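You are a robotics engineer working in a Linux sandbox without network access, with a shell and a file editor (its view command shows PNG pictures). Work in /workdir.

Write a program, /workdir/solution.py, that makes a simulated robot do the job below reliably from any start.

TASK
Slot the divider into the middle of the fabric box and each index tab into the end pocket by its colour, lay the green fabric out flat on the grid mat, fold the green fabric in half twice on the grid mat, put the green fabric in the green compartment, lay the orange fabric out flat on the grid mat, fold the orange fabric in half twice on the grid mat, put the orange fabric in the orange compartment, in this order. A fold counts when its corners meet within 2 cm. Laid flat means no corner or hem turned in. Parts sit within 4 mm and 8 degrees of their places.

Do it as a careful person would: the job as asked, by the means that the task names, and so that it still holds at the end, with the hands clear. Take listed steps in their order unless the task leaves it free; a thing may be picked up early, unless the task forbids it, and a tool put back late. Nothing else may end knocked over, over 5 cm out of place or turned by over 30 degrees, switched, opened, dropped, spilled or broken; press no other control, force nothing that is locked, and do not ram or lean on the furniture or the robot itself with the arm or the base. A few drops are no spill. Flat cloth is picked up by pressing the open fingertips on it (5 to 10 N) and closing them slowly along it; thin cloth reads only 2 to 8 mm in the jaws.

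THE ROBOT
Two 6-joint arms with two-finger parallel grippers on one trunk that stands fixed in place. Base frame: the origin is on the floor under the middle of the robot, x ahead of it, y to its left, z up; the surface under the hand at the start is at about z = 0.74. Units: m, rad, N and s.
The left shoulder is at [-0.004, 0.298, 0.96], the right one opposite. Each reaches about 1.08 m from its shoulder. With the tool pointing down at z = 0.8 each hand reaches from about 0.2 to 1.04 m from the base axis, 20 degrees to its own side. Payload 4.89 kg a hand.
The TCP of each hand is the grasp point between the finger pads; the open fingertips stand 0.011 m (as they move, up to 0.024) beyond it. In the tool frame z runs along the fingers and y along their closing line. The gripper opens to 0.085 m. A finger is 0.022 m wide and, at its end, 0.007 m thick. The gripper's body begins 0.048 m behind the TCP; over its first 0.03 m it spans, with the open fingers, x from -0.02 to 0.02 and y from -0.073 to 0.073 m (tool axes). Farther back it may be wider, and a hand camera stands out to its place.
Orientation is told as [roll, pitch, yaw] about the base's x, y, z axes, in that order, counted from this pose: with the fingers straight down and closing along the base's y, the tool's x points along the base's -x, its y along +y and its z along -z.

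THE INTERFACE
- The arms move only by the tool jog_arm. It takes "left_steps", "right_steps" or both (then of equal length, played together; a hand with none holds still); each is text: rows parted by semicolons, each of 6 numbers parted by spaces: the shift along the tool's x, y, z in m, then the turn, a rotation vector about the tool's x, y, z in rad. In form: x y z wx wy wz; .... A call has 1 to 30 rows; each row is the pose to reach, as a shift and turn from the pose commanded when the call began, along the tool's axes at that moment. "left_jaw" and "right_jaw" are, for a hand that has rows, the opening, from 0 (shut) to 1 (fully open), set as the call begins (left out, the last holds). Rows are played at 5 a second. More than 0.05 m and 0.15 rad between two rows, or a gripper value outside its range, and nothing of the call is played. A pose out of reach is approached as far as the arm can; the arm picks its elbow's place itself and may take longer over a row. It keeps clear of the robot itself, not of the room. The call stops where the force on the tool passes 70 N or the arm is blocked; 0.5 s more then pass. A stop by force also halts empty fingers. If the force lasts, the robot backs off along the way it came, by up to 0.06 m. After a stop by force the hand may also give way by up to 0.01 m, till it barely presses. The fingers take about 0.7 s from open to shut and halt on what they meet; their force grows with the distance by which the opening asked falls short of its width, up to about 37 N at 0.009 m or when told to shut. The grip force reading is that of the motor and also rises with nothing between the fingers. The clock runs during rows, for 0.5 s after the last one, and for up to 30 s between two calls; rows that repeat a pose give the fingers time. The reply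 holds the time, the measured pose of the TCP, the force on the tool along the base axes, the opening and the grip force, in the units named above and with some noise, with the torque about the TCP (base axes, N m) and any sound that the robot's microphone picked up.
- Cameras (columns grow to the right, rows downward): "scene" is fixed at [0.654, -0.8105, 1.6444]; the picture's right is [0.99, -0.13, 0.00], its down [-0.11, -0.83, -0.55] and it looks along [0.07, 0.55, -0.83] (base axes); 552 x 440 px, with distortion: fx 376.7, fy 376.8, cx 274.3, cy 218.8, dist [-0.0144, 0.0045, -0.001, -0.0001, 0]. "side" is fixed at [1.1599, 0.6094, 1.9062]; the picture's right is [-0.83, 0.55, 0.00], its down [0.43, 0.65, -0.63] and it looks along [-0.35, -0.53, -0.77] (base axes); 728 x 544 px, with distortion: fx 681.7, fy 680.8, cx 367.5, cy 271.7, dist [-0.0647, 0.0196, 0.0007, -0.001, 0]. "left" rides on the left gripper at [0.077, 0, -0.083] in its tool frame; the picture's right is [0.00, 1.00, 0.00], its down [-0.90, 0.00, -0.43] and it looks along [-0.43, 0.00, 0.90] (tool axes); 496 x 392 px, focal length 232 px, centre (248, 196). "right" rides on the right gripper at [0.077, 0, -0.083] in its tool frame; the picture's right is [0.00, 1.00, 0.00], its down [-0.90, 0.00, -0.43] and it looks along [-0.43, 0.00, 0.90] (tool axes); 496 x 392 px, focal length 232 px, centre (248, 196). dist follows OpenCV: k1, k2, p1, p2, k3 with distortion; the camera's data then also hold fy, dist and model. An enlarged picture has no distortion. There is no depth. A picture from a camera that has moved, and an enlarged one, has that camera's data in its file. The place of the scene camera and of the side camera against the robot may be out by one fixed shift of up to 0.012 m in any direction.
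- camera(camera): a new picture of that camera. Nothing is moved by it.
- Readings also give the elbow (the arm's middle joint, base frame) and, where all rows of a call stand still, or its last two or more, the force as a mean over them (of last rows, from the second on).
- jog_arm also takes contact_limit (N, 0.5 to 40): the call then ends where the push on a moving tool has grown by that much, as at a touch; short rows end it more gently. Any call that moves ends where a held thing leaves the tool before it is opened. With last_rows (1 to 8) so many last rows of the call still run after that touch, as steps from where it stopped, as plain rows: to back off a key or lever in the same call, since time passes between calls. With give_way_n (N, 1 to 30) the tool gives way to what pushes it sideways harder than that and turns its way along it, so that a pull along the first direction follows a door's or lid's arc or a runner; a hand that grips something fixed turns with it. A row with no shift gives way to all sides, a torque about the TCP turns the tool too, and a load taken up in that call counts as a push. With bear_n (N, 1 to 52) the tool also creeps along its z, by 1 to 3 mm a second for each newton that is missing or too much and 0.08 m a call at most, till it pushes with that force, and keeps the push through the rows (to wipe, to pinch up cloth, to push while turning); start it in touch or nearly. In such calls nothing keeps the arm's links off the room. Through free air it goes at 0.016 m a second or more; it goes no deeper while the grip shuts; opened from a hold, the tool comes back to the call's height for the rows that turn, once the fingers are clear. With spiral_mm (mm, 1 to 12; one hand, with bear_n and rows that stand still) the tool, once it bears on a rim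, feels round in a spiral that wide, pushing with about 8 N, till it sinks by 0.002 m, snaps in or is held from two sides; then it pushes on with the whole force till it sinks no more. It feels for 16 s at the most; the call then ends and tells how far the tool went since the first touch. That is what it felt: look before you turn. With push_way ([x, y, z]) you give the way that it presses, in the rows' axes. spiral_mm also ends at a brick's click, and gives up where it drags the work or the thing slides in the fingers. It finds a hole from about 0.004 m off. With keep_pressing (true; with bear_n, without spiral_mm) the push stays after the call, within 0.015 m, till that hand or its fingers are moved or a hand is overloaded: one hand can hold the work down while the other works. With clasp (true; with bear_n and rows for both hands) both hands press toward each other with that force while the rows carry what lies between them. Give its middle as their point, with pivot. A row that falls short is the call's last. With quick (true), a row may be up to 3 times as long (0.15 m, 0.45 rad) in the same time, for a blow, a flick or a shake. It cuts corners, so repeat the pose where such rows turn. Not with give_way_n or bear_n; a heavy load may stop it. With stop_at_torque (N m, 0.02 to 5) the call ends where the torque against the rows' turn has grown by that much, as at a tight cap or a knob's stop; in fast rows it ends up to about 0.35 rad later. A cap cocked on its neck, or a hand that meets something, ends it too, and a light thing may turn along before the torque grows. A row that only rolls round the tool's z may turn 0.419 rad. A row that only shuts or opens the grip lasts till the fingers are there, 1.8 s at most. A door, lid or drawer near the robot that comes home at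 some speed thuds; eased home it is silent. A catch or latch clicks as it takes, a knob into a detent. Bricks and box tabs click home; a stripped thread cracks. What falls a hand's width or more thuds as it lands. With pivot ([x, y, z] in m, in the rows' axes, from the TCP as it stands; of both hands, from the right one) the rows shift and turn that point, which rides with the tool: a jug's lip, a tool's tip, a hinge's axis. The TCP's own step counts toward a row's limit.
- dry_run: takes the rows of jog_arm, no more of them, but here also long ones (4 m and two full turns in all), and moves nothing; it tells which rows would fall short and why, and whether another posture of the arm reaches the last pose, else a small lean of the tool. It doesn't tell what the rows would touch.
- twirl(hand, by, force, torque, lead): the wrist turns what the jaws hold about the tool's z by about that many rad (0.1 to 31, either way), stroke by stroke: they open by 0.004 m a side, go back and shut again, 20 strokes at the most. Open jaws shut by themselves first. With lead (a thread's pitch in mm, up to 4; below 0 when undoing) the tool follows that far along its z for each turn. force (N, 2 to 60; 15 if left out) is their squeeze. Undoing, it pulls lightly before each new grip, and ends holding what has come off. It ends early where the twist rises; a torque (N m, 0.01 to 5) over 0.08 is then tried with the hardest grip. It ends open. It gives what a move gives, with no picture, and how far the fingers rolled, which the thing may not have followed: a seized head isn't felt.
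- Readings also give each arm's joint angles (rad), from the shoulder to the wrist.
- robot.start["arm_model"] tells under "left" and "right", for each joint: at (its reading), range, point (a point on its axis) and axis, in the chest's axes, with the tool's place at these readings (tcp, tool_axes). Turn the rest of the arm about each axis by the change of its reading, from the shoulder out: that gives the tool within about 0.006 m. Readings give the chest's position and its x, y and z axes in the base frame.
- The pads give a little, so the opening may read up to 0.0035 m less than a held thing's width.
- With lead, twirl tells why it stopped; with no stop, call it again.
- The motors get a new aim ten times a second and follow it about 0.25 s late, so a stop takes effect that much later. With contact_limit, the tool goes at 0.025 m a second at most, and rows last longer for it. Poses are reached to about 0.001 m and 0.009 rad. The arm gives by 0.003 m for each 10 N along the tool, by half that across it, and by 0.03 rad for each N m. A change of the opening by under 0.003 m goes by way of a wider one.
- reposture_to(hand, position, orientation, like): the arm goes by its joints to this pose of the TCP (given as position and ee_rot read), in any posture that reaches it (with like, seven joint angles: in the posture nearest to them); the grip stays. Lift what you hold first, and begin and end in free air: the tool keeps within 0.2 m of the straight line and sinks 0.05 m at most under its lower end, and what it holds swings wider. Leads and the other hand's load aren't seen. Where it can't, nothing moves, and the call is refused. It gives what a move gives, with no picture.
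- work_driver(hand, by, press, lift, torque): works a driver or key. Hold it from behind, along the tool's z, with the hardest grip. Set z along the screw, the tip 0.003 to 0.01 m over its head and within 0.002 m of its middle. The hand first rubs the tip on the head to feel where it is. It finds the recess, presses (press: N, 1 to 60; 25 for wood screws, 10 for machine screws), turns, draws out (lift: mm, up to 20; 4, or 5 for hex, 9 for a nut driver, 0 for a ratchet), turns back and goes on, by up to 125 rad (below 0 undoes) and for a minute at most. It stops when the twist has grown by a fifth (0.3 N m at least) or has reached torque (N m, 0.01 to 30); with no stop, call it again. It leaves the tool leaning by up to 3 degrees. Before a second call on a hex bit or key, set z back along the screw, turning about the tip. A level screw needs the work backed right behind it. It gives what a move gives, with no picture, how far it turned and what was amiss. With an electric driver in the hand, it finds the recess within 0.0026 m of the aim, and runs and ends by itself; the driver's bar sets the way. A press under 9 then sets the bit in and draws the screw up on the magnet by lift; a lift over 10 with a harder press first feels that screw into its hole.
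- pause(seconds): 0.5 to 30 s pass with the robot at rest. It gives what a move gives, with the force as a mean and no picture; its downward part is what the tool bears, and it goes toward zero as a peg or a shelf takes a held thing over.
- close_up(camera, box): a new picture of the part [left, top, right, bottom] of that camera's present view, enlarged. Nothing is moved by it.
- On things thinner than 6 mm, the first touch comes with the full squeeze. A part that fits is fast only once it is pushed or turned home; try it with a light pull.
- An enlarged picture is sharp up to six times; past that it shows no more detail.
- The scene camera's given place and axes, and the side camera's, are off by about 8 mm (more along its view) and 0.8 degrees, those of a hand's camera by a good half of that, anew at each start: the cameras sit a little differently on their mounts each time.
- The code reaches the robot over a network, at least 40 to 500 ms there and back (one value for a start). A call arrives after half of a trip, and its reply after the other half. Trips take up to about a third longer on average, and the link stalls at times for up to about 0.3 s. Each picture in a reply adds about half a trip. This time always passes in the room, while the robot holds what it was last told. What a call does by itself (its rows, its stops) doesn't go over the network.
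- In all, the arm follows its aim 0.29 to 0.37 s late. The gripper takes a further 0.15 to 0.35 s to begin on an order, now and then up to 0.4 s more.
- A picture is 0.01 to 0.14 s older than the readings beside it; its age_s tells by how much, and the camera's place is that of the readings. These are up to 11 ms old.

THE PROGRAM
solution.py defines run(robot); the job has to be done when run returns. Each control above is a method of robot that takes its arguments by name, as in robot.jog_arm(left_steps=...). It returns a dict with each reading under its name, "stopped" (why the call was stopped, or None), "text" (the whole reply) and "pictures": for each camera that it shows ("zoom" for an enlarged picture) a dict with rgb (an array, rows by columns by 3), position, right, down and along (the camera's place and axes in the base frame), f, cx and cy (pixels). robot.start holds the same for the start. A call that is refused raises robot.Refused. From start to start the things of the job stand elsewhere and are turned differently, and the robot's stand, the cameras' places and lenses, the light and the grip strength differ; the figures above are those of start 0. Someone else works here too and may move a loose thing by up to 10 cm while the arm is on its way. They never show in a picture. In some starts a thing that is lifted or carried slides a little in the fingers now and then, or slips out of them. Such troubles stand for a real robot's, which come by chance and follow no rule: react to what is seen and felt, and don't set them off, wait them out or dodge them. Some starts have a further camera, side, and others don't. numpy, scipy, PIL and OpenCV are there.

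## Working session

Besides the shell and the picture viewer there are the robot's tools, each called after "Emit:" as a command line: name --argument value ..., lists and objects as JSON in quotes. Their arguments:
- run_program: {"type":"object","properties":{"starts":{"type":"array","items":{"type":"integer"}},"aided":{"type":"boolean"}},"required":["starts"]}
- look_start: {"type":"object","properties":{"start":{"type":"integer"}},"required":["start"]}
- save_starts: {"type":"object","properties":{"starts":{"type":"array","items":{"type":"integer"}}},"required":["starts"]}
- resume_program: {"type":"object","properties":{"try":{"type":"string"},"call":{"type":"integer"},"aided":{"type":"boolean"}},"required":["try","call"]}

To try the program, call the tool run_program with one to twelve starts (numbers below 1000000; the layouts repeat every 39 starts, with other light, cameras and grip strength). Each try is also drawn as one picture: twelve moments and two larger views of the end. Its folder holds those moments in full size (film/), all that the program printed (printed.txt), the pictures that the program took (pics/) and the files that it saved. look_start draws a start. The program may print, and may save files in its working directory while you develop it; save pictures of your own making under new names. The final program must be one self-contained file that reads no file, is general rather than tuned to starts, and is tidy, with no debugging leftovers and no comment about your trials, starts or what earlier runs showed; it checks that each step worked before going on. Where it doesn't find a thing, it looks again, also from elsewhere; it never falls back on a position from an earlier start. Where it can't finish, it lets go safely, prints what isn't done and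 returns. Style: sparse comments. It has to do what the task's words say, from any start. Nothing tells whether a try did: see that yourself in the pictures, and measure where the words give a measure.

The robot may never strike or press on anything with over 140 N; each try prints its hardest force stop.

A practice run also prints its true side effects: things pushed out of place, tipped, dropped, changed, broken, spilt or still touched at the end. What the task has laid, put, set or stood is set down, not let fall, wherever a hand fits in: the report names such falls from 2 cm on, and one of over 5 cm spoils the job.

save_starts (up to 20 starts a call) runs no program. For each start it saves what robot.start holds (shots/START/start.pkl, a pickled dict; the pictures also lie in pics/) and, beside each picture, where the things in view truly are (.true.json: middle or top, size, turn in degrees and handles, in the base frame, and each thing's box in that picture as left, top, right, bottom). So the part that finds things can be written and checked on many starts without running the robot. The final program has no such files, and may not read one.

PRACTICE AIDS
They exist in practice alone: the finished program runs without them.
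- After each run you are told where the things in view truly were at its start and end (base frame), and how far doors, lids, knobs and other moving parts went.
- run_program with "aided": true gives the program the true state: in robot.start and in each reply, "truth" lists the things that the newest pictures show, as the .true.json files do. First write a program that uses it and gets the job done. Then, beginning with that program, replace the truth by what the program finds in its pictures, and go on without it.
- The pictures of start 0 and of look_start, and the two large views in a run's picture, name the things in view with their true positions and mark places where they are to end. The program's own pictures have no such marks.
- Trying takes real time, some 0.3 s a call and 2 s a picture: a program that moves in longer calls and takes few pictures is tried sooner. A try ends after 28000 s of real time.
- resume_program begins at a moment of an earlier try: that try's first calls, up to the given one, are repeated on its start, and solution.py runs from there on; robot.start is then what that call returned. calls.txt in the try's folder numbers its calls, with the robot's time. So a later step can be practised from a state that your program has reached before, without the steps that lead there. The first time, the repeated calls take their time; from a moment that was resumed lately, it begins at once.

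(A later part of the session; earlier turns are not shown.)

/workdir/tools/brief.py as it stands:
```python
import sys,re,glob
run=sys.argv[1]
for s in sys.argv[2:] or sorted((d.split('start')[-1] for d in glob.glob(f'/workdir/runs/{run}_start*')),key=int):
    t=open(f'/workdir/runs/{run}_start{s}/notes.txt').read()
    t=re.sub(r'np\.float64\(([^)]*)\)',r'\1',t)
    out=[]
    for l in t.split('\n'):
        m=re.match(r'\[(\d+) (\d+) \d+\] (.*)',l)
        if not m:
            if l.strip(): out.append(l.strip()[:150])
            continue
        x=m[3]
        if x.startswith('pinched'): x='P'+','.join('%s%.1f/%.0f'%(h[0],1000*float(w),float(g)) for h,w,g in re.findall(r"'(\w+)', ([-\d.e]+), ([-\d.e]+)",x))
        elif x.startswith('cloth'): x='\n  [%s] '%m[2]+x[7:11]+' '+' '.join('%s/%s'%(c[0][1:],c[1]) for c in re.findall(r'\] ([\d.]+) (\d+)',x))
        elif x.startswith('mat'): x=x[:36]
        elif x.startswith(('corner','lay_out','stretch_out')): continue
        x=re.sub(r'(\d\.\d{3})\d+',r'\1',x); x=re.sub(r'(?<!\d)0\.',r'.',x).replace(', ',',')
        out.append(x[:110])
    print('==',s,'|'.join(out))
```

Emit:
run_program --starts '[0,1,2,3,4,5,6,7,8,9,10,11]' --aided true

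```text
start 0: the program ran to its end; ended at 308 s after 139 calls; force stops 0; side effects: none; picture: runs/016_start0/film.png
truly, at the start (base frame, m): divider middle [0.939, -0.334, 0.779], turned -118.0 degrees; green index tab middle [0.877, -0.357, 0.774], turned -118.0 degrees; orange index tab middle [0.924, -0.269, 0.774], turned -118.0 degrees; green fabric middle [0.62, -0.487, 0.755]; grid mat top [0.725, -0.226, 0.74], turned -99.0 degrees; green compartment top [0.719, 0.069, 0.746], turned -99.0 degrees; orange fabric middle [0.807, -0.548, 0.756]; orange compartment top [0.891, 0.042, 0.746], turned -99.0 degrees; fabric box middle [0.805, 0.055, 0.765], turned -99.0 degrees
truly, at the end (base frame, m): divider middle [0.939, -0.334, 0.779], turned -118.0 degrees; green index tab middle [0.877, -0.357, 0.774], turned -118.0 degrees; orange index tab middle [0.924, -0.269, 0.774], turned -118.0 degrees; green fabric middle [0.696, -0.236, 0.743]; grid mat top [0.725, -0.226, 0.74], turned -99.0 degrees; green compartment top [0.719, 0.069, 0.746], turned -99.0 degrees; orange fabric middle [0.807, -0.548, 0.756]; orange compartment top [0.891, 0.042, 0.746], turned -99.0 degrees; hat bobble middle [0.576, 0.332, 0.749], turned -99.0 degrees; doll bodice middle [0.655, 0.319, 0.758], turned -119.0 degrees; doll hat middle [0.743, 0.3, 0.748], turned -99.0 degrees; fabric box middle [0.805, 0.055, 0.765], turned -99.0 degrees; divider block middle [0.92, -0.323, 0.75], turned -118.0 degrees; doll shoe middle [0.596, 0.419, 0.747], turned -129.0 degrees; striped doll stocking middle [0.677, 0.397, 0.758], turned -99.0 degrees

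start 1: the program ran to its end; ended at 256 s after 135 calls; force stops 0; side effects: none; picture: runs/016_start1/film.png
truly, at the start (base frame, m): divider middle [0.97, -0.267, 0.779], turned -123.0 degrees; green index tab middle [0.906, -0.285, 0.774], turned -123.0 degrees; orange index tab middle [0.96, -0.201, 0.774], turned -123.0 degrees; green fabric middle [0.62, -0.487, 0.755]; grid mat top [0.725, -0.226, 0.74], turned -99.0 degrees; green compartment top [0.719, 0.069, 0.746], turned -99.0 degrees; orange fabric middle [0.807, -0.548, 0.756]; orange compartment top [0.891, 0.042, 0.746], turned -99.0 degrees; fabric box middle [0.805, 0.055, 0.765], turned -99.0 degrees; doll bodice middle [0.655, 0.319, 0.758], turned -119.0 degrees; hat bobble middle [0.576, 0.332, 0.749], turned -99.0 degrees; doll hat middle [0.743, 0.3, 0.748], turned -99.0 degrees
truly, at the end (base frame, m): divider middle [0.97, -0.267, 0.779], turned -123.0 degrees; green index tab middle [0.906, -0.285, 0.774], turned -123.0 degrees; orange index tab middle [0.96, -0.201, 0.774], turned -123.0 degrees; green fabric middle [0.62, -0.487, 0.755]; grid mat top [0.725, -0.226, 0.74], turned -99.0 degrees; green compartment top [0.719, 0.069, 0.746], turned -99.0 degrees; orange fabric middle [0.704, -0.221, 0.742]; orange compartment top [0.891, 0.042, 0.746], turned -99.0 degrees; hat bobble middle [0.576, 0.332, 0.749], turned -99.0 degrees; doll bodice middle [0.655, 0.319, 0.758], turned -119.0 degrees; doll hat middle [0.743, 0.3, 0.748], turned -99.0 degrees; fabric box middle [0.805, 0.055, 0.765], turned -99.0 degrees; doll shoe middle [0.596, 0.419, 0.747], turned -129.0 degrees; striped doll stocking middle [0.677, 0.397, 0.758], turned -99.0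 degrees; divider block middle [0.951, -0.255, 0.75], turned -123.0 degrees

start 2: the program ran to its end; ended at 265 s after 135 calls; force stops 0; side effects: none; picture: runs/016_start2/film.png
truly, at the start (base frame, m): divider middle [1.008, -0.23, 0.779], turned -125.0 degrees; green index tab middle [0.943, -0.245, 0.774], turned -125.0 degrees; orange index tab middle [1.001, -0.164, 0.774], turned -125.0 degrees; green fabric middle [0.621, -0.487, 0.755]; grid mat top [0.725, -0.226, 0.74], turned -99.0 degrees; green compartment top [0.719, 0.069, 0.746], turned -99.0 degrees; orange fabric middle [0.807, -0.548, 0.756]; orange compartment top [0.891, 0.042, 0.746], turned -99.0 degrees; fabric box middle [0.805, 0.055, 0.765], turned -99.0 degrees; yellow doll t-shirt middle [0.694, -0.855, 0.761]; doll bodice middle [0.655, 0.319, 0.758], turned -119.0 degrees
truly, at the end (base frame, m): divider middle [1.008, -0.23, 0.779], turned -125.0 degrees; green index tab middle [0.943, -0.245, 0.774], turned -125.0 degrees; orange index tab middle [1.001, -0.164, 0.774], turned -125.0 degrees; green fabric middle [0.754, -0.243, 0.745]; grid mat top [0.725, -0.226, 0.74], turned -99.0 degrees; green compartment top [0.719, 0.069, 0.746], turned -99.0 degrees; orange fabric middle [0.807, -0.548, 0.756]; orange compartment top [0.891, 0.042, 0.746], turned -99.0 degrees; hat bobble middle [0.576, 0.332, 0.749], turned -99.0 degrees; doll bodice middle [0.655, 0.319, 0.758], turned -119.0 degrees; doll hat middle [0.743, 0.3, 0.748], turned -99.0 degrees; fabric box middle [0.805, 0.055, 0.765], turned -99.0 degrees; doll shoe middle [0.596, 0.419, 0.747], turned -129.0 degrees; striped doll stocking middle [0.677, 0.397, 0.758], turned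 -99.0 degrees

start 3: the program ran to its end; ended at 260 s after 125 calls; force stops 0; side effects: none; picture: runs/016_start3/film.png
truly, at the start (base frame, m): divider middle [1.013, -0.217, 0.779], turned -123.0 degrees; green index tab middle [0.949, -0.235, 0.774], turned -123.0 degrees; orange index tab middle [1.003, -0.151, 0.774], turned -123.0 degrees; green fabric middle [0.621, -0.487, 0.755]; grid mat top [0.725, -0.226, 0.74], turned -99.0 degrees; green compartment top [0.719, 0.069, 0.746], turned -99.0 degrees; orange fabric middle [0.807, -0.548, 0.756]; orange compartment top [0.891, 0.042, 0.746], turned -99.0 degrees; fabric box middle [0.805, 0.055, 0.765], turned -99.0 degrees; doll bodice middle [0.655, 0.319, 0.758], turned -119.0 degrees; doll hat middle [0.743, 0.3, 0.748], turned -99.0 degrees; hat bobble middle [0.576, 0.332, 0.749], turned -99.0 degrees; striped doll stocking middle [0.677, 0.397, 0.758], turned -99.0 degrees; doll flounce middle [0.761, 0.383, 0.747], turned -99.0 degrees; doll shoe middle [0.596, 0.419, 0.747], turned -129.0 degrees
truly, at the end (base frame, m): divider middle [1.013, -0.217, 0.779], turned -123.0 degrees; green index tab middle [0.949, -0.235, 0.774], turned -123.0 degrees; orange index tab middle [1.003, -0.151, 0.774], turned -123.0 degrees; green fabric middle [0.621, -0.487, 0.755]; grid mat top [0.725, -0.226, 0.74], turned -99.0 degrees; green compartment top [0.719, 0.069, 0.746], turned -99.0 degrees; orange fabric middle [0.743, -0.275, 0.745]; orange compartment top [0.891, 0.042, 0.746], turned -99.0 degrees; hat bobble middle [0.576, 0.332, 0.749], turned -99.0 degrees; doll bodice middle [0.655, 0.319, 0.758], turned -119.0 degrees; doll hat middle [0.743, 0.3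, 0.748], turned -99.0 degrees; fabric box middle [0.805, 0.055, 0.765], turned -99.0 degrees; doll shoe middle [0.596, 0.419, 0.747], turned -129.0 degrees; striped doll stocking middle [0.677, 0.397, 0.758], turned -99.0 degrees

start 4: the program ran to its end; ended at 303 s after 117 calls; force stops 0; side effects: none; picture: runs/016_start4/film.png
truly, at the start (base frame, m): divider middle [0.938, -0.302, 0.779], turned -98.0 degrees; green index tab middle [0.887, -0.345, 0.774], turned -98.0 degrees; orange index tab middle [0.901, -0.246, 0.774], turned -98.0 degrees; green fabric middle [0.621, -0.487, 0.755]; grid mat top [0.725, -0.226, 0.74], turned -99.0 degrees; green compartment top [0.719, 0.069, 0.746], turned -99.0 degrees; orange fabric middle [0.807, -0.548, 0.756]; orange compartment top [0.891, 0.042, 0.746], turned -99.0 degrees; fabric box middle [0.805, 0.055, 0.765], turned -99.0 degrees; doll bodice middle [0.655, 0.319, 0.758], turned -119.0 degrees; hat bobble middle [0.576, 0.332, 0.749], turned -99.0 degrees; doll hat middle [0.743, 0.3, 0.748], turned -99.0 degrees
truly, at the end (base frame, m): divider middle [0.938, -0.302, 0.779], turned -98.0 degrees; green index tab middle [0.887, -0.345, 0.774], turned -98.0 degrees; orange index tab middle [0.901, -0.246, 0.774], turned -98.0 degrees; green fabric middle [0.655, -0.258, 0.75]; grid mat top [0.725, -0.226, 0.74], turned -99.0 degrees; green compartment top [0.719, 0.069, 0.746], turned -99.0 degrees; orange fabric middle [0.807, -0.548, 0.756]; orange compartment top [0.891, 0.042, 0.746], turned -99.0 degrees; hat bobble middle [0.576, 0.332, 0.749], turned -99.0 degrees; doll bodice middle [0.655, 0.319, 0.758], turned -119.0 degrees; divider block middle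 [0.916, -0.299, 0.75], turned -98.0 degrees; doll hat middle [0.743, 0.3, 0.748], turned -99.0 degrees; fabric box middle [0.805, 0.055, 0.765], turned -99.0 degrees; doll shoe middle [0.596, 0.419, 0.747], turned -129.0 degrees; striped doll stocking middle [0.677, 0.397, 0.758], turned -99.0 degrees

start 5: the program ran to its end; ended at 277 s after 152 calls; force stops 0; side effects: none; picture: runs/016_start5/film.png
truly, at the start (base frame, m): divider middle [0.961, -0.268, 0.779], turned -131.0 degrees; green index tab middle [0.895, -0.277, 0.774], turned -131.0 degrees; orange index tab middle [0.961, -0.201, 0.774], turned -131.0 degrees; green fabric middle [0.621, -0.487, 0.755]; grid mat top [0.725, -0.226, 0.74], turned -99.0 degrees; green compartment top [0.719, 0.069, 0.746], turned -99.0 degrees; orange fabric middle [0.807, -0.548, 0.756]; orange compartment top [0.891, 0.042, 0.746], turned -99.0 degrees; fabric box middle [0.805, 0.055, 0.765], turned -99.0 degrees
truly, at the end (base frame, m): divider middle [0.961, -0.268, 0.779], turned -131.0 degrees; green index tab middle [0.896, -0.277, 0.774], turned -131.0 degrees; orange index tab middle [0.961, -0.201, 0.774], turned -131.0 degrees; green fabric middle [0.621, -0.487, 0.755]; grid mat top [0.725, -0.226, 0.74], turned -99.0 degrees; green compartment top [0.719, 0.069, 0.746], turned -99.0 degrees; orange fabric middle [0.721, -0.231, 0.743]; orange compartment top [0.891, 0.042, 0.746], turned -99.0 degrees; hat bobble middle [0.576, 0.332, 0.749], turned -99.0 degrees; doll bodice middle [0.655, 0.319, 0.758], turned -119.0 degrees; doll hat middle [0.743, 0.3, 0.748], turned -99.0 degrees; fabric box middle [0.805, 0.055, 0.765], turned -99.0 degrees; divider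 block middle [0.945, -0.254, 0.75], turned -131.0 degrees; doll shoe middle [0.596, 0.419, 0.747], turned -129.0 degrees; striped doll stocking middle [0.677, 0.397, 0.758], turned -99.0 degrees

start 6: the program ran to its end; ended at 276 s after 136 calls; force stops 0; side effects: none; picture: runs/016_start6/film.png
truly, at the start (base frame, m): divider middle [0.964, -0.304, 0.779], turned -101.0 degrees; green index tab middle [0.912, -0.344, 0.774], turned -101.0 degrees; orange index tab middle [0.93, -0.246, 0.774], turned -101.0 degrees; green fabric middle [0.621, -0.487, 0.755]; grid mat top [0.725, -0.226, 0.74], turned -99.0 degrees; green compartment top [0.719, 0.069, 0.746], turned -99.0 degrees; orange fabric middle [0.807, -0.548, 0.756]; orange compartment top [0.891, 0.042, 0.746], turned -99.0 degrees; fabric box middle [0.805, 0.055, 0.765], turned -99.0 degrees
truly, at the end (base frame, m): divider middle [0.964, -0.304, 0.779], turned -101.0 degrees; green index tab middle [0.912, -0.344, 0.774], turned -101.0 degrees; orange index tab middle [0.93, -0.246, 0.774], turned -101.0 degrees; green fabric middle [0.683, -0.209, 0.744]; grid mat top [0.725, -0.226, 0.74], turned -99.0 degrees; green compartment top [0.719, 0.069, 0.746], turned -99.0 degrees; orange fabric middle [0.807, -0.548, 0.756]; orange compartment top [0.891, 0.042, 0.746], turned -99.0 degrees; hat bobble middle [0.576, 0.332, 0.749], turned -99.0 degrees; doll bodice middle [0.655, 0.319, 0.758], turned -119.0 degrees; doll hat middle [0.743, 0.3, 0.748], turned -99.0 degrees; fabric box middle [0.805, 0.055, 0.765], turned -99.0 degrees; divider block middle [0.942, -0.299, 0.75], turned -101.0 degrees; doll shoe middle [0.596, 0.419, 0.747], turned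 -129.0 degrees; striped doll stocking middle [0.677, 0.397, 0.758], turned -99.0 degrees

start 7: the program ran to its end; ended at 252 s after 118 calls; force stops 0; side effects: none; picture: runs/016_start7/film.png
truly, at the start (base frame, m): divider middle [0.964, -0.301, 0.779], turned -93.0 degrees; green index tab middle [0.918, -0.349, 0.774], turned -93.0 degrees; orange index tab middle [0.922, -0.249, 0.774], turned -93.0 degrees; green fabric middle [0.621, -0.487, 0.755]; grid mat top [0.725, -0.226, 0.74], turned -99.0 degrees; green compartment top [0.719, 0.069, 0.746], turned -99.0 degrees; orange fabric middle [0.807, -0.548, 0.756]; orange compartment top [0.891, 0.042, 0.746], turned -99.0 degrees; fabric box middle [0.805, 0.055, 0.765], turned -99.0 degrees; doll bodice middle [0.655, 0.319, 0.758], turned -119.0 degrees; hat bobble middle [0.576, 0.332, 0.749], turned -99.0 degrees
truly, at the end (base frame, m): divider middle [0.964, -0.301, 0.779], turned -93.0 degrees; green index tab middle [0.918, -0.349, 0.774], turned -93.0 degrees; orange index tab middle [0.922, -0.249, 0.774], turned -93.0 degrees; green fabric middle [0.621, -0.487, 0.755]; grid mat top [0.725, -0.226, 0.74], turned -99.0 degrees; green compartment top [0.719, 0.069, 0.746], turned -99.0 degrees; orange fabric middle [0.72, -0.196, 0.744]; orange compartment top [0.891, 0.042, 0.746], turned -99.0 degrees; hat bobble middle [0.576, 0.332, 0.749], turned -99.0 degrees; doll bodice middle [0.655, 0.319, 0.758], turned -119.0 degrees; doll hat middle [0.743, 0.3, 0.748], turned -99.0 degrees; fabric box middle [0.805, 0.055, 0.765], turned -99.0 degrees; doll shoe middle [0.596, 0.419, 0.747], turned -129.0 degrees; divider block middle [0.942, -0.3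, 0.75], turned -93.0 degrees; striped doll stocking middle [0.677, 0.397, 0.758], turned -99.0 degrees

start 8: the program ran to its end; ended at 295 s after 131 calls; force stops 0; side effects: none; picture: runs/016_start8/film.png
truly, at the start (base frame, m): divider middle [0.99, -0.238, 0.779], turned -91.0 degrees; green index tab middle [0.946, -0.287, 0.774], turned -91.0 degrees; orange index tab middle [0.947, -0.187, 0.774], turned -91.0 degrees; green fabric middle [0.621, -0.487, 0.755]; grid mat top [0.725, -0.226, 0.74], turned -99.0 degrees; green compartment top [0.719, 0.069, 0.746], turned -99.0 degrees; orange fabric middle [0.807, -0.548, 0.756]; orange compartment top [0.891, 0.042, 0.746], turned -99.0 degrees; fabric box middle [0.805, 0.055, 0.765], turned -99.0 degrees; doll bodice middle [0.655, 0.319, 0.758], turned -119.0 degrees; doll hat middle [0.743, 0.3, 0.748], turned -99.0 degrees; hat bobble middle [0.576, 0.332, 0.749], turned -99.0 degrees; striped doll stocking middle [0.677, 0.397, 0.758], turned -99.0 degrees
truly, at the end (base frame, m): divider middle [0.99, -0.238, 0.779], turned -91.0 degrees; green index tab middle [0.946, -0.287, 0.774], turned -91.0 degrees; orange index tab middle [0.947, -0.187, 0.774], turned -91.0 degrees; green fabric middle [0.683, -0.242, 0.744]; grid mat top [0.725, -0.226, 0.74], turned -99.0 degrees; green compartment top [0.719, 0.069, 0.746], turned -99.0 degrees; orange fabric middle [0.807, -0.548, 0.756]; orange compartment top [0.891, 0.042, 0.746], turned -99.0 degrees; hat bobble middle [0.576, 0.332, 0.749], turned -99.0 degrees; doll bodice middle [0.655, 0.319, 0.758], turned -119.0 degrees; doll hat middle [0.743, 0.3, 0.748], turned -99.0 degrees; fabric box middle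 [0.805, 0.055, 0.765], turned -99.0 degrees; doll shoe middle [0.596, 0.419, 0.747], turned -129.0 degrees; striped doll stocking middle [0.677, 0.397, 0.758], turned -99.0 degrees; divider block middle [0.968, -0.238, 0.75], turned -91.0 degrees

start 9: the program ran to its end; ended at 284 s after 149 calls; force stops 0; side effects: none; picture: runs/016_start9/film.png
truly, at the start (base frame, m): divider middle [0.961, -0.227, 0.779], turned -111.0 degrees; green index tab middle [0.902, -0.258, 0.774], turned -111.0 degrees; orange index tab middle [0.938, -0.165, 0.774], turned -111.0 degrees; green fabric middle [0.621, -0.487, 0.755]; grid mat top [0.725, -0.226, 0.74], turned -99.0 degrees; green compartment top [0.719, 0.069, 0.746], turned -99.0 degrees; orange fabric middle [0.807, -0.548, 0.756]; orange compartment top [0.891, 0.042, 0.746], turned -99.0 degrees; fabric box middle [0.805, 0.055, 0.765], turned -99.0 degrees; doll bodice middle [0.655, 0.319, 0.758], turned -119.0 degrees; doll hat middle [0.743, 0.3, 0.748], turned -99.0 degrees; hat bobble middle [0.576, 0.332, 0.749], turned -99.0 degrees; striped doll stocking middle [0.677, 0.397, 0.758], turned -99.0 degrees; doll flounce middle [0.761, 0.383, 0.747], turned -99.0 degrees; doll shoe middle [0.596, 0.419, 0.747], turned -129.0 degrees
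truly, at the end (base frame, m): divider middle [0.961, -0.227, 0.779], turned -111.0 degrees; green index tab middle [0.902, -0.258, 0.774], turned -111.0 degrees; orange index tab middle [0.938, -0.165, 0.774], turned -111.0 degrees; green fabric middle [0.621, -0.487, 0.755]; grid mat top [0.725, -0.226, 0.74], turned -99.0 degrees; green compartment top [0.719, 0.069, 0.746], turned -99.0 degrees; orange fabric middle [0.731, -0.237, 0.743]; orange compartment top [0.891, 0.042, 0.746], turned -99.0 degrees; hat bobble middle [0.576, 0.332, 0.749], turned -99.0 degrees; doll bodice middle [0.655, 0.319, 0.758], turned -119.0 degrees; fabric box middle [0.805, 0.055, 0.765], turned -99.0 degrees; doll hat middle [0.743, 0.3, 0.748], turned -99.0 degrees; divider block middle [0.941, -0.219, 0.75], turned -111.0 degrees; doll shoe middle [0.596, 0.419, 0.747], turned -129.0 degrees; striped doll stocking middle [0.677, 0.397, 0.758], turned -99.0 degrees

start 10: the program ran to its end; ended at 294 s after 152 calls; force stops 0; side effects: none; picture: runs/016_start10/film.png
truly, at the start (base frame, m): divider middle [0.974, -0.216, 0.779], turned -102.0 degrees; green index tab middle [0.921, -0.256, 0.774], turned -102.0 degrees; orange index tab middle [0.941, -0.158, 0.774], turned -102.0 degrees; green fabric middle [0.62, -0.487, 0.755]; grid mat top [0.725, -0.226, 0.74], turned -99.0 degrees; green compartment top [0.719, 0.069, 0.746], turned -99.0 degrees; orange fabric middle [0.807, -0.548, 0.756]; orange compartment top [0.891, 0.042, 0.746], turned -99.0 degrees; doll head middle [0.611, 0.523, 0.756], turned -69.0 degrees; doll shoe middle [0.596, 0.419, 0.747], turned -129.0 degrees; hat bobble middle [0.576, 0.332, 0.749],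 turned -99.0 degrees; doll shoe middle [0.629, 0.628, 0.747], turned -74.0 degrees; striped doll stocking middle [0.677, 0.397, 0.758], turned -99.0 degrees; doll bodice middle [0.655, 0.319, 0.758], turned -119.0 degrees; doll plinth middle [0.735, 0.504, 0.783], turned -99.0 degrees; striped doll stocking middle [0.713, 0.624, 0.758], turned -99.0 degrees
truly, at the end (base frame, m): divider middle [0.974, -0.216, 0.779], turned -102.0 degrees; green index tab middle [0.921, -0.256, 0.774], turned -102.0 degrees; orange index tab middle [0.941, -0.158, 0.774], turned -102.0 degrees; green fabric middle [0.7, -0.205, 0.743]; grid mat top [0.725, -0.226, 0.74], turned -99.0 degrees; green compartment top [0.719, 0.069, 0.746], turned -99.0 degrees; orange fabric middle [0.807, -0.548, 0.756]; orange compartment top [0.891, 0.042, 0.746], turned -99.0 degrees; hat bobble middle [0.576, 0.332, 0.749], turned -99.0 degrees; doll bodice middle [0.655, 0.319, 0.758], turned -119.0 degrees; doll hat middle [0.743, 0.3, 0.748], turned -99.0 degrees; fabric box middle [0.805, 0.055, 0.765], turned -99.0 degrees; doll shoe middle [0.596, 0.419, 0.747], turned -129.0 degrees; striped doll stocking middle [0.677, 0.397, 0.758], turned -99.0 degrees; divider block middle [0.953, -0.212, 0.75], turned -102.0 degrees

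start 11: the program ran to its end; ended at 267 s after 134 calls; force stops 0; side effects: none; picture: runs/016_start11/film.png
truly, at the start (base frame, m): divider middle [0.984, -0.234, 0.779], turned -124.0 degrees; green index tab middle [0.92, -0.252, 0.774], turned -124.0 degrees; orange index tab middle [0.976, -0.168, 0.774], turned -124.0 degrees; green fabric middle [0.62, -0.487, 0.755]; grid mat top [0.725, -0.226, 0.74], turned -99.0 degrees; green compartment top [0.719, 0.069, 0.746], turned -99.0 degrees; orange fabric middle [0.807, -0.548, 0.756]; orange compartment top [0.891, 0.042, 0.746], turned -99.0 degrees; fabric box middle [0.805, 0.055, 0.765], turned -99.0 degrees; doll bodice middle [0.655, 0.319, 0.758], turned -119.0 degrees; hat bobble middle [0.576, 0.332, 0.749], turned -99.0 degrees; doll hat middle [0.743, 0.3, 0.748], turned -99.0 degrees
truly, at the end (base frame, m): divider middle [0.984, -0.234, 0.779], turned -124.0 degrees; green index tab middle [0.919, -0.251, 0.774], turned -124.0 degrees; orange index tab middle [0.976, -0.168, 0.774], turned -124.0 degrees; green fabric middle [0.62, -0.487, 0.755]; grid mat top [0.725, -0.226, 0.74], turned -99.0 degrees; green compartment top [0.719, 0.069, 0.746], turned -99.0 degrees; orange fabric middle [0.697, -0.218, 0.743]; orange compartment top [0.891, 0.042, 0.746], turned -99.0 degrees; hat bobble middle [0.576, 0.332, 0.749], turned -99.0 degrees; doll bodice middle [0.655, 0.319, 0.758], turned -119.0 degrees; doll hat middle [0.743, 0.3, 0.748], turned -99.0 degrees; fabric box middle [0.805, 0.055, 0.765], turned -99.0 degrees; doll shoe middle [0.596, 0.419, 0.747], turned -129.0 degrees; striped doll stocking middle [0.677, 0.397, 0.758], turned -99.0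 degrees; divider block middle [0.966, -0.222, 0.75], turned -124.0 degrees
```

```bash
cd /workdir && ls && python3 tools/brief.py 016 | head -200
```

```text
__pycache__
base.py
body.py
mk.sh
old_chain.py
old_chain2.py
old_cloth13.py
old_fabric11.py
old_fabric12.py
old_fabric13.py
old_fabric14.py
old_fabric15.py
pics
runs
shots
solution.py
src
start0
tools
view
== 0 
  [24] .015 .89/0|pair .99/1.05 n5  1.0 t.0 [-.11 -.19]e.53 [-.03 -.34]e.19|closed 3.1 1.6|Pl1.7/37,r1.6/37|taut .188 .036 2.0|taut .187 .006 2.0|
  [82] .023 .89/3 .51/0 .49/11|pair 2.11/2.11 n1 hem -1.0 t.4 [-.05  .01]C1.00 [ .01 -.09]C.77|closed 1.5 1.6|Pl1.5/37,r1.6/36|taut .122 .034 1.2|taut .125 .007 1.9|
  [136] .053 .92/0 .88/3 .85/0 .77/5|pair 2.90/2.90 n2 hem 1.0 t.2 [-.13  .04]C.97 [.07 .03]C.98|closed 6.0 1.5|Pl1.6/37,r1.5/36|taut .194 .022 1.7|taut .193 .005 1.8|
  [195] .056 .92/2 .90/0 .76/15 .72/0|pair 2.83/2.83 n1 hem -1.0 t.2 [-.09 -.1 ]C.98 [ .11 -.08]C.88|closed 1.5 1.5|Pl1.5/37,r1.5/37|taut .192 .020 1.7|taut .194 .006 1.5|
  [250] .050 .91/1 .89/2 .89/0 .58/1|pair 2.80/2.80 n1 hem 1.0 t.0 [-.01  .13]C.97 [ .07 -.06]C.86|closed 2.1 1.6|Pl2.1/11,r1.6/36|taut .205 .015 1.1|taut .205 .004 1.4|
  [307] .052 .90/0 .90/2 .84/3|NOT
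== 1 
  [20] .018 .63/1|hang [ .1 -.4] .62 False|closed .0|Pr.0/30|the pinch missed the orange fabric|
  [41] .017 .30/2|hang [ .1 -.4] .52 False|closed 1.2|Pr1.2/38|
  [88] .022 .52/2 .49/2 .32/1 .32/3|pair 1.55/1.55 n1 hem -1.0 t.0 [-.05  .06]C.63 [-.1 -.1]d.12|closed .3 2.7|Pl.3/23,r2.7/6|the pinch missed the orange fabric|
  [117] .023 .94/0 .55/11|pair 1.90/1.90 n1  1.0 t.0 [-.06  .06]C.99 [-.06 -.1 ]d.63|closed 1.8 3.9|Pl1.8/38,r3.6/4|taut .177 .021 1.9|taut .178 .007 2.1|
  [162] .035 .94/1 .82/11 .81/0|pair 2.20/2.20 n1 hem -1.0 t.0 [-.04  .05]C.98 [ .01 -.13]C.63|closed 4.6 2.1|Pl1.5/38,r1.7/38|taut .193 .025 2.2|taut .197 .002 4.4|
  [210] .058 .91/0 .91/0 .89/5 .87/0|pair 2.84/2.84 n1 hem -1.0 t.0 [-.11  .07]C.89 [-.09 -.13]C.97|closed 1.8 1.4|Pl1.8/38,r1.4/38|taut .211 .024 1.9|taut .216 .002 3.5|
  [256] .057 .95/1 .91/2 .83/0 .68/0|NOT
== 2 
  [21] .015 .87/0 .81/3 .40/0|pair 1.17/1.27 n3  1.0 t.0 [-.11 -.2 ]e.53 [-.03 -.33]C.40|closed 2.1 3.1|Pl2.1/6,r2.4/3|taut .175 .032 1.4|taut .178 .007 1.8|
  [71] .021 .36/3 .31/0|pair 1.13/1.13 n1  1.0 t.4 [.02 .03]d.52 [ .1  -.06]e.45|closed 6.0 3.2|Pl1.9/28,r1.4/29|taut .117 .006 2.1|taut .118 .009 1.7|OFF right .009 .002 None|
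  [120] .033 .60/3 .46/3 .33/0|pair 1.72/1.83 n4 hem -1.0 t.4 [-.03 -.01]d.63 [ .08 -.06]d.46|closed 1.6 2.0|Pl1.6/29,r2.0/29|taut .125 .032 1.4|taut .125 .007 1.7|
  [170] .045 .93/0 .87/2 .57/2|pair 2.79/2.79 n1 hem 1.0 t.0 [.03 .1 ]C.95 [ .01 -.1 ]C.97|closed 6.2 2.1|Pl1.4/27,r2.1/9|taut .220 .028 2.0|taut .221 .005 1.9|
  [220] .042 .71/2 .64/0 .56/0|pair 2.20/2.20 n1 hem 1.0 t.0 [.01 .08]C.58 [ .11 -.09]C.81|closed 1.8 10.0|Pl1.8/29,r9.4/29|taut .204 .011 1.6|taut .204 .010 1.2|
  [264] .046 .87/0 .85/2 .81/0|NOT
== 3 
  [19] .018 .56/0|hang [ .09 -.4 ] .59 False|closed 1.5|Pr1.5/30|
  [58] .025 .95/0 .33/0|pair 1.46/1.59 n5  1.0 t.0 [-.01  .12]C.99 [-.01 -.07]e.11|closed 2.0 1.9|Pl2.0/4,r1.9/31|taut .218 .031 1.4|taut .222 .009 2.9|
  [109] .032 .75/0 .19/3 .14/22|pair 1.65/1.87 n10  1.0 t.0 [.06 .1 ]C.89 [-.   -.08]e.51|closed 1.6 4.2|Pl1.6/31,r2.0/31|taut .239 .060 2.3|taut .247 .012 3.2|
  [158] .018 .17/7|pair .77/1.09 n26  1.0 t.0 [-.01  .05]e.21 [ .1  -.13]d.14|closed 1.8 5.4|Pl1.8/31,r2.0/31|taut .233 .033 1.4|taut .240 .010 3.0|
  [209] .024 .31/14|pair 1.14/1.36 n16  1.0 t.0 [.04 .13]C.46 [ .03 -.11]d.24|closed 4.6 7.3|Pl2.0/31,r2.2/31|taut .249 .021 2.4|taut .253 .009 2.8|
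  [259] .028 .58/11|NOT
== 4 
  [26] .015 .91/0|pair .85/1.03 n9  1.0 t.4 [-.11 -.2 ]e.52 [-.03 -.28]e.11|closed 8.3 4.8|Pl8.3/22,r3.4/22|taut .106 .009 1.5|taut .108 .006 .2|
  [83] .015 .60/0 .50/1|pair 1.44/1.44 n1  1.0 t.0 [.06 .07]C.53 [ .05 -.08]C.66|closed 2.1 2.8|Pl2.1/22,r2.8/9|taut .164 .024 1.4|taut .164 .007 1.3|
  [143] .014 .54/4 .47/2|pair 1.09/1.18 n3  1.0 t.0 [.07 .08]e.46 [ .08 -.08]e.31|closed 1.5 2.4|Pl1.5/22,r2.4/22|taut .210 .055 1.3|taut .211 .006 2.4|
  [206] .026 .90/4 .56/1 .33/6|pair 2.13/2.13 n1 hem -1.0 t.4 [-.08 -.01]C1.00 [ .05 -.1 ]C.71|closed 6.2 .1|Pl6.2/2,r.1/17|the pinch missed the green fabric|
  [244] .026 .84/6 .72/0 .52/0 .36/8|hang [-.04  .01] .64 False|closed 3.7|Pr2.1/22|
  [302] .025 .93/0 .32/3 .32/1|NOT
== 5 
  [21] .018 .61/2|hang [ .09 -.4 ] .54 False|closed 1.6|Pr1.6/38|
  [61] .023 .86/1 .43/6 .34/1|pair 1.64/1.64 n1  1.0 t.0 [-.03  .11]C.93 [-.01 -.08]e.34|closed 1.2 7.3|OFF left .003 .002 stopped in row 2 (right hand): the held thing left the tool; the commanded pose is now the |OFF right .004 .002 stopped in row 2 (right hand): the held thing left the tool; the commanded pose is now the|Pl1.2/38,r.0/24|the pinch missed the orange fabric|
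  [91] .022 .64/9 .37/0 .24/2|pair 1.39/1.39 n1  1.0 t.0 [-.05  .14]C.48 [-.01 -.07]e.49|closed 2.3 1.8|Pl2.3/38,r1.8/38|taut .221 .019 2.0|taut .224 .010 2.1|
  [135] .043 .87/10 .70/0|pair 2.61/2.61 n1 hem -1.0 t.0 [-.1   .01]C.94 [ .02 -.14]C.88|closed 1.8 2.2|Pl1.8/10,r2.2/6|taut .190 .017 1.7|taut .198 .003 1.6|
  [186] .055 .95/0 .93/0 .90/0 .65/0|pair 2.91/2.91 n1 hem 1.0 t.0 [.   .13]C.97 [ .05 -.06]C.99|closed 1.6 1.6|Pl1.6/38,r1.6/38|taut .213 .024 1.9|taut .213 .005 1.9|
  [232] .050 .95/0 .90/0 .82/1 .59/5|pair 2.94/2.94 n1 hem 1.0 t.0 [.06 .11]C.97 [ .1 -.1]C.97|closed 1.9 1.7|Pl1.9/38,r1.7/38|taut .207 .009 1.7|taut .207 .007 1.7|
  [276] .051 .96/0 .93/1 .91/0 .79/8|NOT
== 6 
  [20] .015 .91/0 .70/2 .46/0|pair 1.24/1.27 n3  1.0 t.0 [-.12 -.2 ]e.54 [-.03 -.33]C.44|closed 1.7 2.6|Pl1.7/40,r2.5/7|taut .164 .021 .9|taut .165 .008 1.8|
  [70] .021 .93/1 .57/2 .27/4|pair 1.49/1.63 n3 hem -1.0 t.2 [-.    .01]C.99 [ .08 -.07]d.15|closed 1.6 3.4|Pl1.6/41,r3.1/15|taut .232 .137 1.5|taut .234 .008 1.0|
  [127] .034 .91/1 .88/0 .54/1|pair 2.47/2.47 n1 hem 1.0 t.0 [-.14  .12]C.99 [.01 .02]C.89|closed 1.5 1.6|Pl1.5/41,r1.6/41|taut .212 .032 1.6|taut .212 .008 1.7|
  [174] .046 .85/0 .84/1 .84/0 .60/5|pair 2.45/2.48 n2 hem 1.0 t.0 [.08 .09]C.96 [ .1 -.1]C.72|closed 2.7 5.8|Pl2.0/11,r1.5/41|taut .192 .013 1.6|taut .193 .009 2.3|
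  [226] .046 .88/2 .88/0 .83/0 .49/0|pair 2.52/2.52 n1 hem -1.0 t.0 [-.08  .05]C.73 [-.01 -.13]C.94|closed 1.5 1.4|Pl1.5/41,r1.4/41|taut .203 .027 2.0|taut .205 .003 2.6|
  [276] .051 .93/0 .90/0 .73/3 .35/0|NOT
== 7 
  [22] .018 .59/1|closed 3.6|Pr2.2/6|
  [49] .017 .42/1|pair .82/.95 n8  1.0 t.2 [-.05  .08]d.17 [-.11 -.03]C.38|closed 2.5 2.6|Pl2.5/9,r2.3/13|taut .127 .015 1.3|taut .128 .008 1.9|
  [102] .027 .33/1 .31/2|pair 1.36/1.62 n6 hem 1.0 t.4 [.06 .06]d.35 [ .09 -.05]C.48|closed 5.9 6.3|Pl2.0/32,r2.4/31|taut .103 .005 2.3|taut .102 .008 2.1|
  [153] .026 .30/1|pair 1.38/1.53 n5  1.0 t.0 [.02 .06]d.65 [ .11 -.09]C.45|closed 1.5 2.7|Pl1.5/32,r2.5/7|taut .162 .003 3.1|taut .161 .006 1.4|
  [202] .029 .49/1 .33/1 .13/3|pair 1.94/1.94 n1 hem 1.0 t.4 [-.04  .09]C.75 [.08 .09]d.64|closed 1.5 1.5|Pl1.5/31,r1.5/32|taut .111 .009 .7|taut .111 .009 1.8|
  [252] .049 .87/7 .84/2 .50/2|NOT
== 8 
  [22] .015 .88/0 .68/3|pair .86/1.30 n8  1.0 t.2 [-.11 -.19]e.55 [-.05 -.29]d.12|closed 5.4 6.3|Pl1.6/34,r1.8/34|taut .123 .032 1.7|taut .123 .007 1.8|
  [76] .019 .68/3|pair 1.16/1.18 n2  1.0 t.0 [.08 .05]d.64 [ .07 -.1 ]e.28|closed 5.9 2.5|Pl1.8/7,r2.5/12|taut .190 .046 1.8|taut .191 .005 2.3|
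  [130] .020 |pair .98/1.29 n21 hem -1.0 t.4 [-.05 -.01]e.22 [ .05 -.06]d.43|closed 2.1 2.2|Pl2.1/34,r2.2/34|taut .169 .071 2.3|taut .174 .011 3.3|OFF left .008 .008 None|
  [187] .025 .58/1 .36/3 .35/0|pair 1.81/1.81 n1 hem 1.0 t.0 [-.09  .1 ]C.54 [ .   -.03]C.56|closed 4.4 1.9|Pl2.0/34,r1.9/13|taut .170 .019 1.9|taut .171 .012 1.1|
  [239] .048 .93/1 .91/0 .49/0|pair 2.90/2.90 n1 hem -1.0 t.2 [-.11 -.08]C.97 [ .09 -.07]C.98|closed 3.3 1.7|Pl1.5/34,r1.7/34|taut .194 .014 1.0|taut .195 .005 .6|
  [295] .049 .94/1 .81/2 .78/3 .70/0|NOT
== 9 
  [19] .017 .55/3|closed 4.7|Pr1.8/31|
  [46] .018 .34/1|pair .91/.98 n3 hem 1.0 t.2 [-.04  .08]d.29 [-.09 -.05]e.26|closed 2.1 1.5|Pl2.1/32,r1.5/32|taut .136 .019 1.1|taut .136 .007 1.3|
  [89] .026 .20/0|pair 1.27/1.48 n10 hem 1.0 t.4 [-.07  .11]d.18 [.04 .12]d.50|closed 2.0 1.9|Pl1.9/32,r1.9/33|taut .100 .019 1.9|taut .100 .006 1.9|
  [140] .034 .91/0|pair 1.81/1.81 n1 hem -1.0 t.4 [-.09 -.11]C.84 [ .06 -.11]e.51|closed 4.0 1.2|Pl1.6/32,r1.2/30|taut .149 .017 1.8|taut .150 .009 1.7|OFF right .009 .015 None|
  [191] .043 .90/5 .66/0 .22/0|pair 2.33/2.33 n1 hem 1.0 t.0 [.06 .11]C.95 [ .11 -.05]C.64|closed 1.8 7.3|Pl1.8/32,r6.9/15|taut .187 .022 1.1|taut .187 .006 .4|
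  [238] .052 .87/0 .87/7 .75/1|pair 2.78/2.78 n1 hem 1.0 t.0 [.06 .1 ]C.89 [ .08 -.1 ]C.93|closed 1.8 1.5|Pl1.8/32,r1.5/31|taut .207 .016 2.1|taut .207 .009 1.3|
  [284] .052 .88/4 .80/1 .74/2|NOT
== 10 
  [18] .016 .91/0 .82/3|pair .84/1.29 n10  1.0 t.4 [-.12 -.2 ]e.54 [-.05 -.29]d.11|closed 1.4 3.3|Pl1.4/38,r3.3/38|taut .120 .031 1.8|taut .120 .007 1.4|
  [69] .018 .73/1 .55/2|pair 1.43/1.43 n1  1.0 t.0 [.07 .06]d.57 [ .06 -.09]C.66|closed 1.6 2.3|Pl1.6/31,r2.3/38|taut .154 .013 1.0|taut .155 .005 1.9|
  [112] .019 .54/1 .35/3|pair 1.34/1.34 n1  1.0 t.0 [.06 .08]d.61 [ .08 -.07]C.53|closed 2.5 2.6|Pl2.5/6,r2.2/13|taut .143 .004 1.8|taut .143 .006 1.7|
  [157] .018 .76/2 .25/0|hang [ .11 -.07] .73 True|closed 6.8|Pr1.4/36|
  [199] .020 .76/2 .25/0|pair 1.82/1.82 n1 hem 1.0 t.0 [-.06  .13]C.44 [-.03 -.05]C.90|closed 1.7 2.0|Pl1.7/38,r1.4/4|taut .247 .070 1.5|taut .255 .015 2.4|
  [248] .026 .54/5 .47/3|pair 1.80/1.80 n1 hem -1.0 t.2 [-.01 -.03]d.58 [ .09 -.13]d.49|closed 1.5 2.0|Pl1.5/36,r2.0/38|taut .141 .025 1.3|taut .144 .010 1.3|
  [294] .055 .91/1 .86/5 .74/2 .74/5|NOT
== 11 
  [19] .017 .61/1|closed 5.4|Pr2.1/39|
  [46] .018 .53/1 .42/1|pair .88/.94 n4 hem -1.0 t.4 [-.1   .12]d.08 [-.11 -.04]C.36|closed 2.7 6.7|Pl2.1/38,r1.6/39|taut .164 .017 2.4|taut .164 .010 1.9|
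  [95] .024 .92/3|pair 2.11/2.11 n1 hem 1.0 t.0 [-.02  .05]C1.00 [-.06 -.11]d.28|closed 1.8 2.0|Pl1.8/39,r2.0/39|taut .193 .034 1.2|taut .193 .006 1.9|
  [140] .037 .96/0 .92/2 .51/3|pair 2.60/2.65 n2 hem -1.0 t.0 [.06 .13]C.99 [-.1   .03]C.99|closed 1.4 1.9|Pl1.4/39,r1.9/7|taut .184 .009 1.6|the way with the orange fabric is out of reach|
  [176] .020 .14/3|pair .97/1.13 n2 hem 1.0 t.0 [-.04  .07]e.21 [-.1  -.08]d.34|closed 1.6 1.7|Pl1.6/39,r1.7/39|taut .167 .017 1.1|taut .168 .006 1.6|
  [217] .034 .95/1 .47/3 .43/0 .27/3|pair 2.61/2.61 n1 hem -1.0 t.0 [.   .15]C.71 [-.02 -.04]C1.00|closed 1.6 1.6|Pl1.6/39,r1.6/38|taut .203 .033 1.3|taut .207 .002 4.4|
  [267] .057 .91/1 .90/8 .86/7 .74/0|NOT
```

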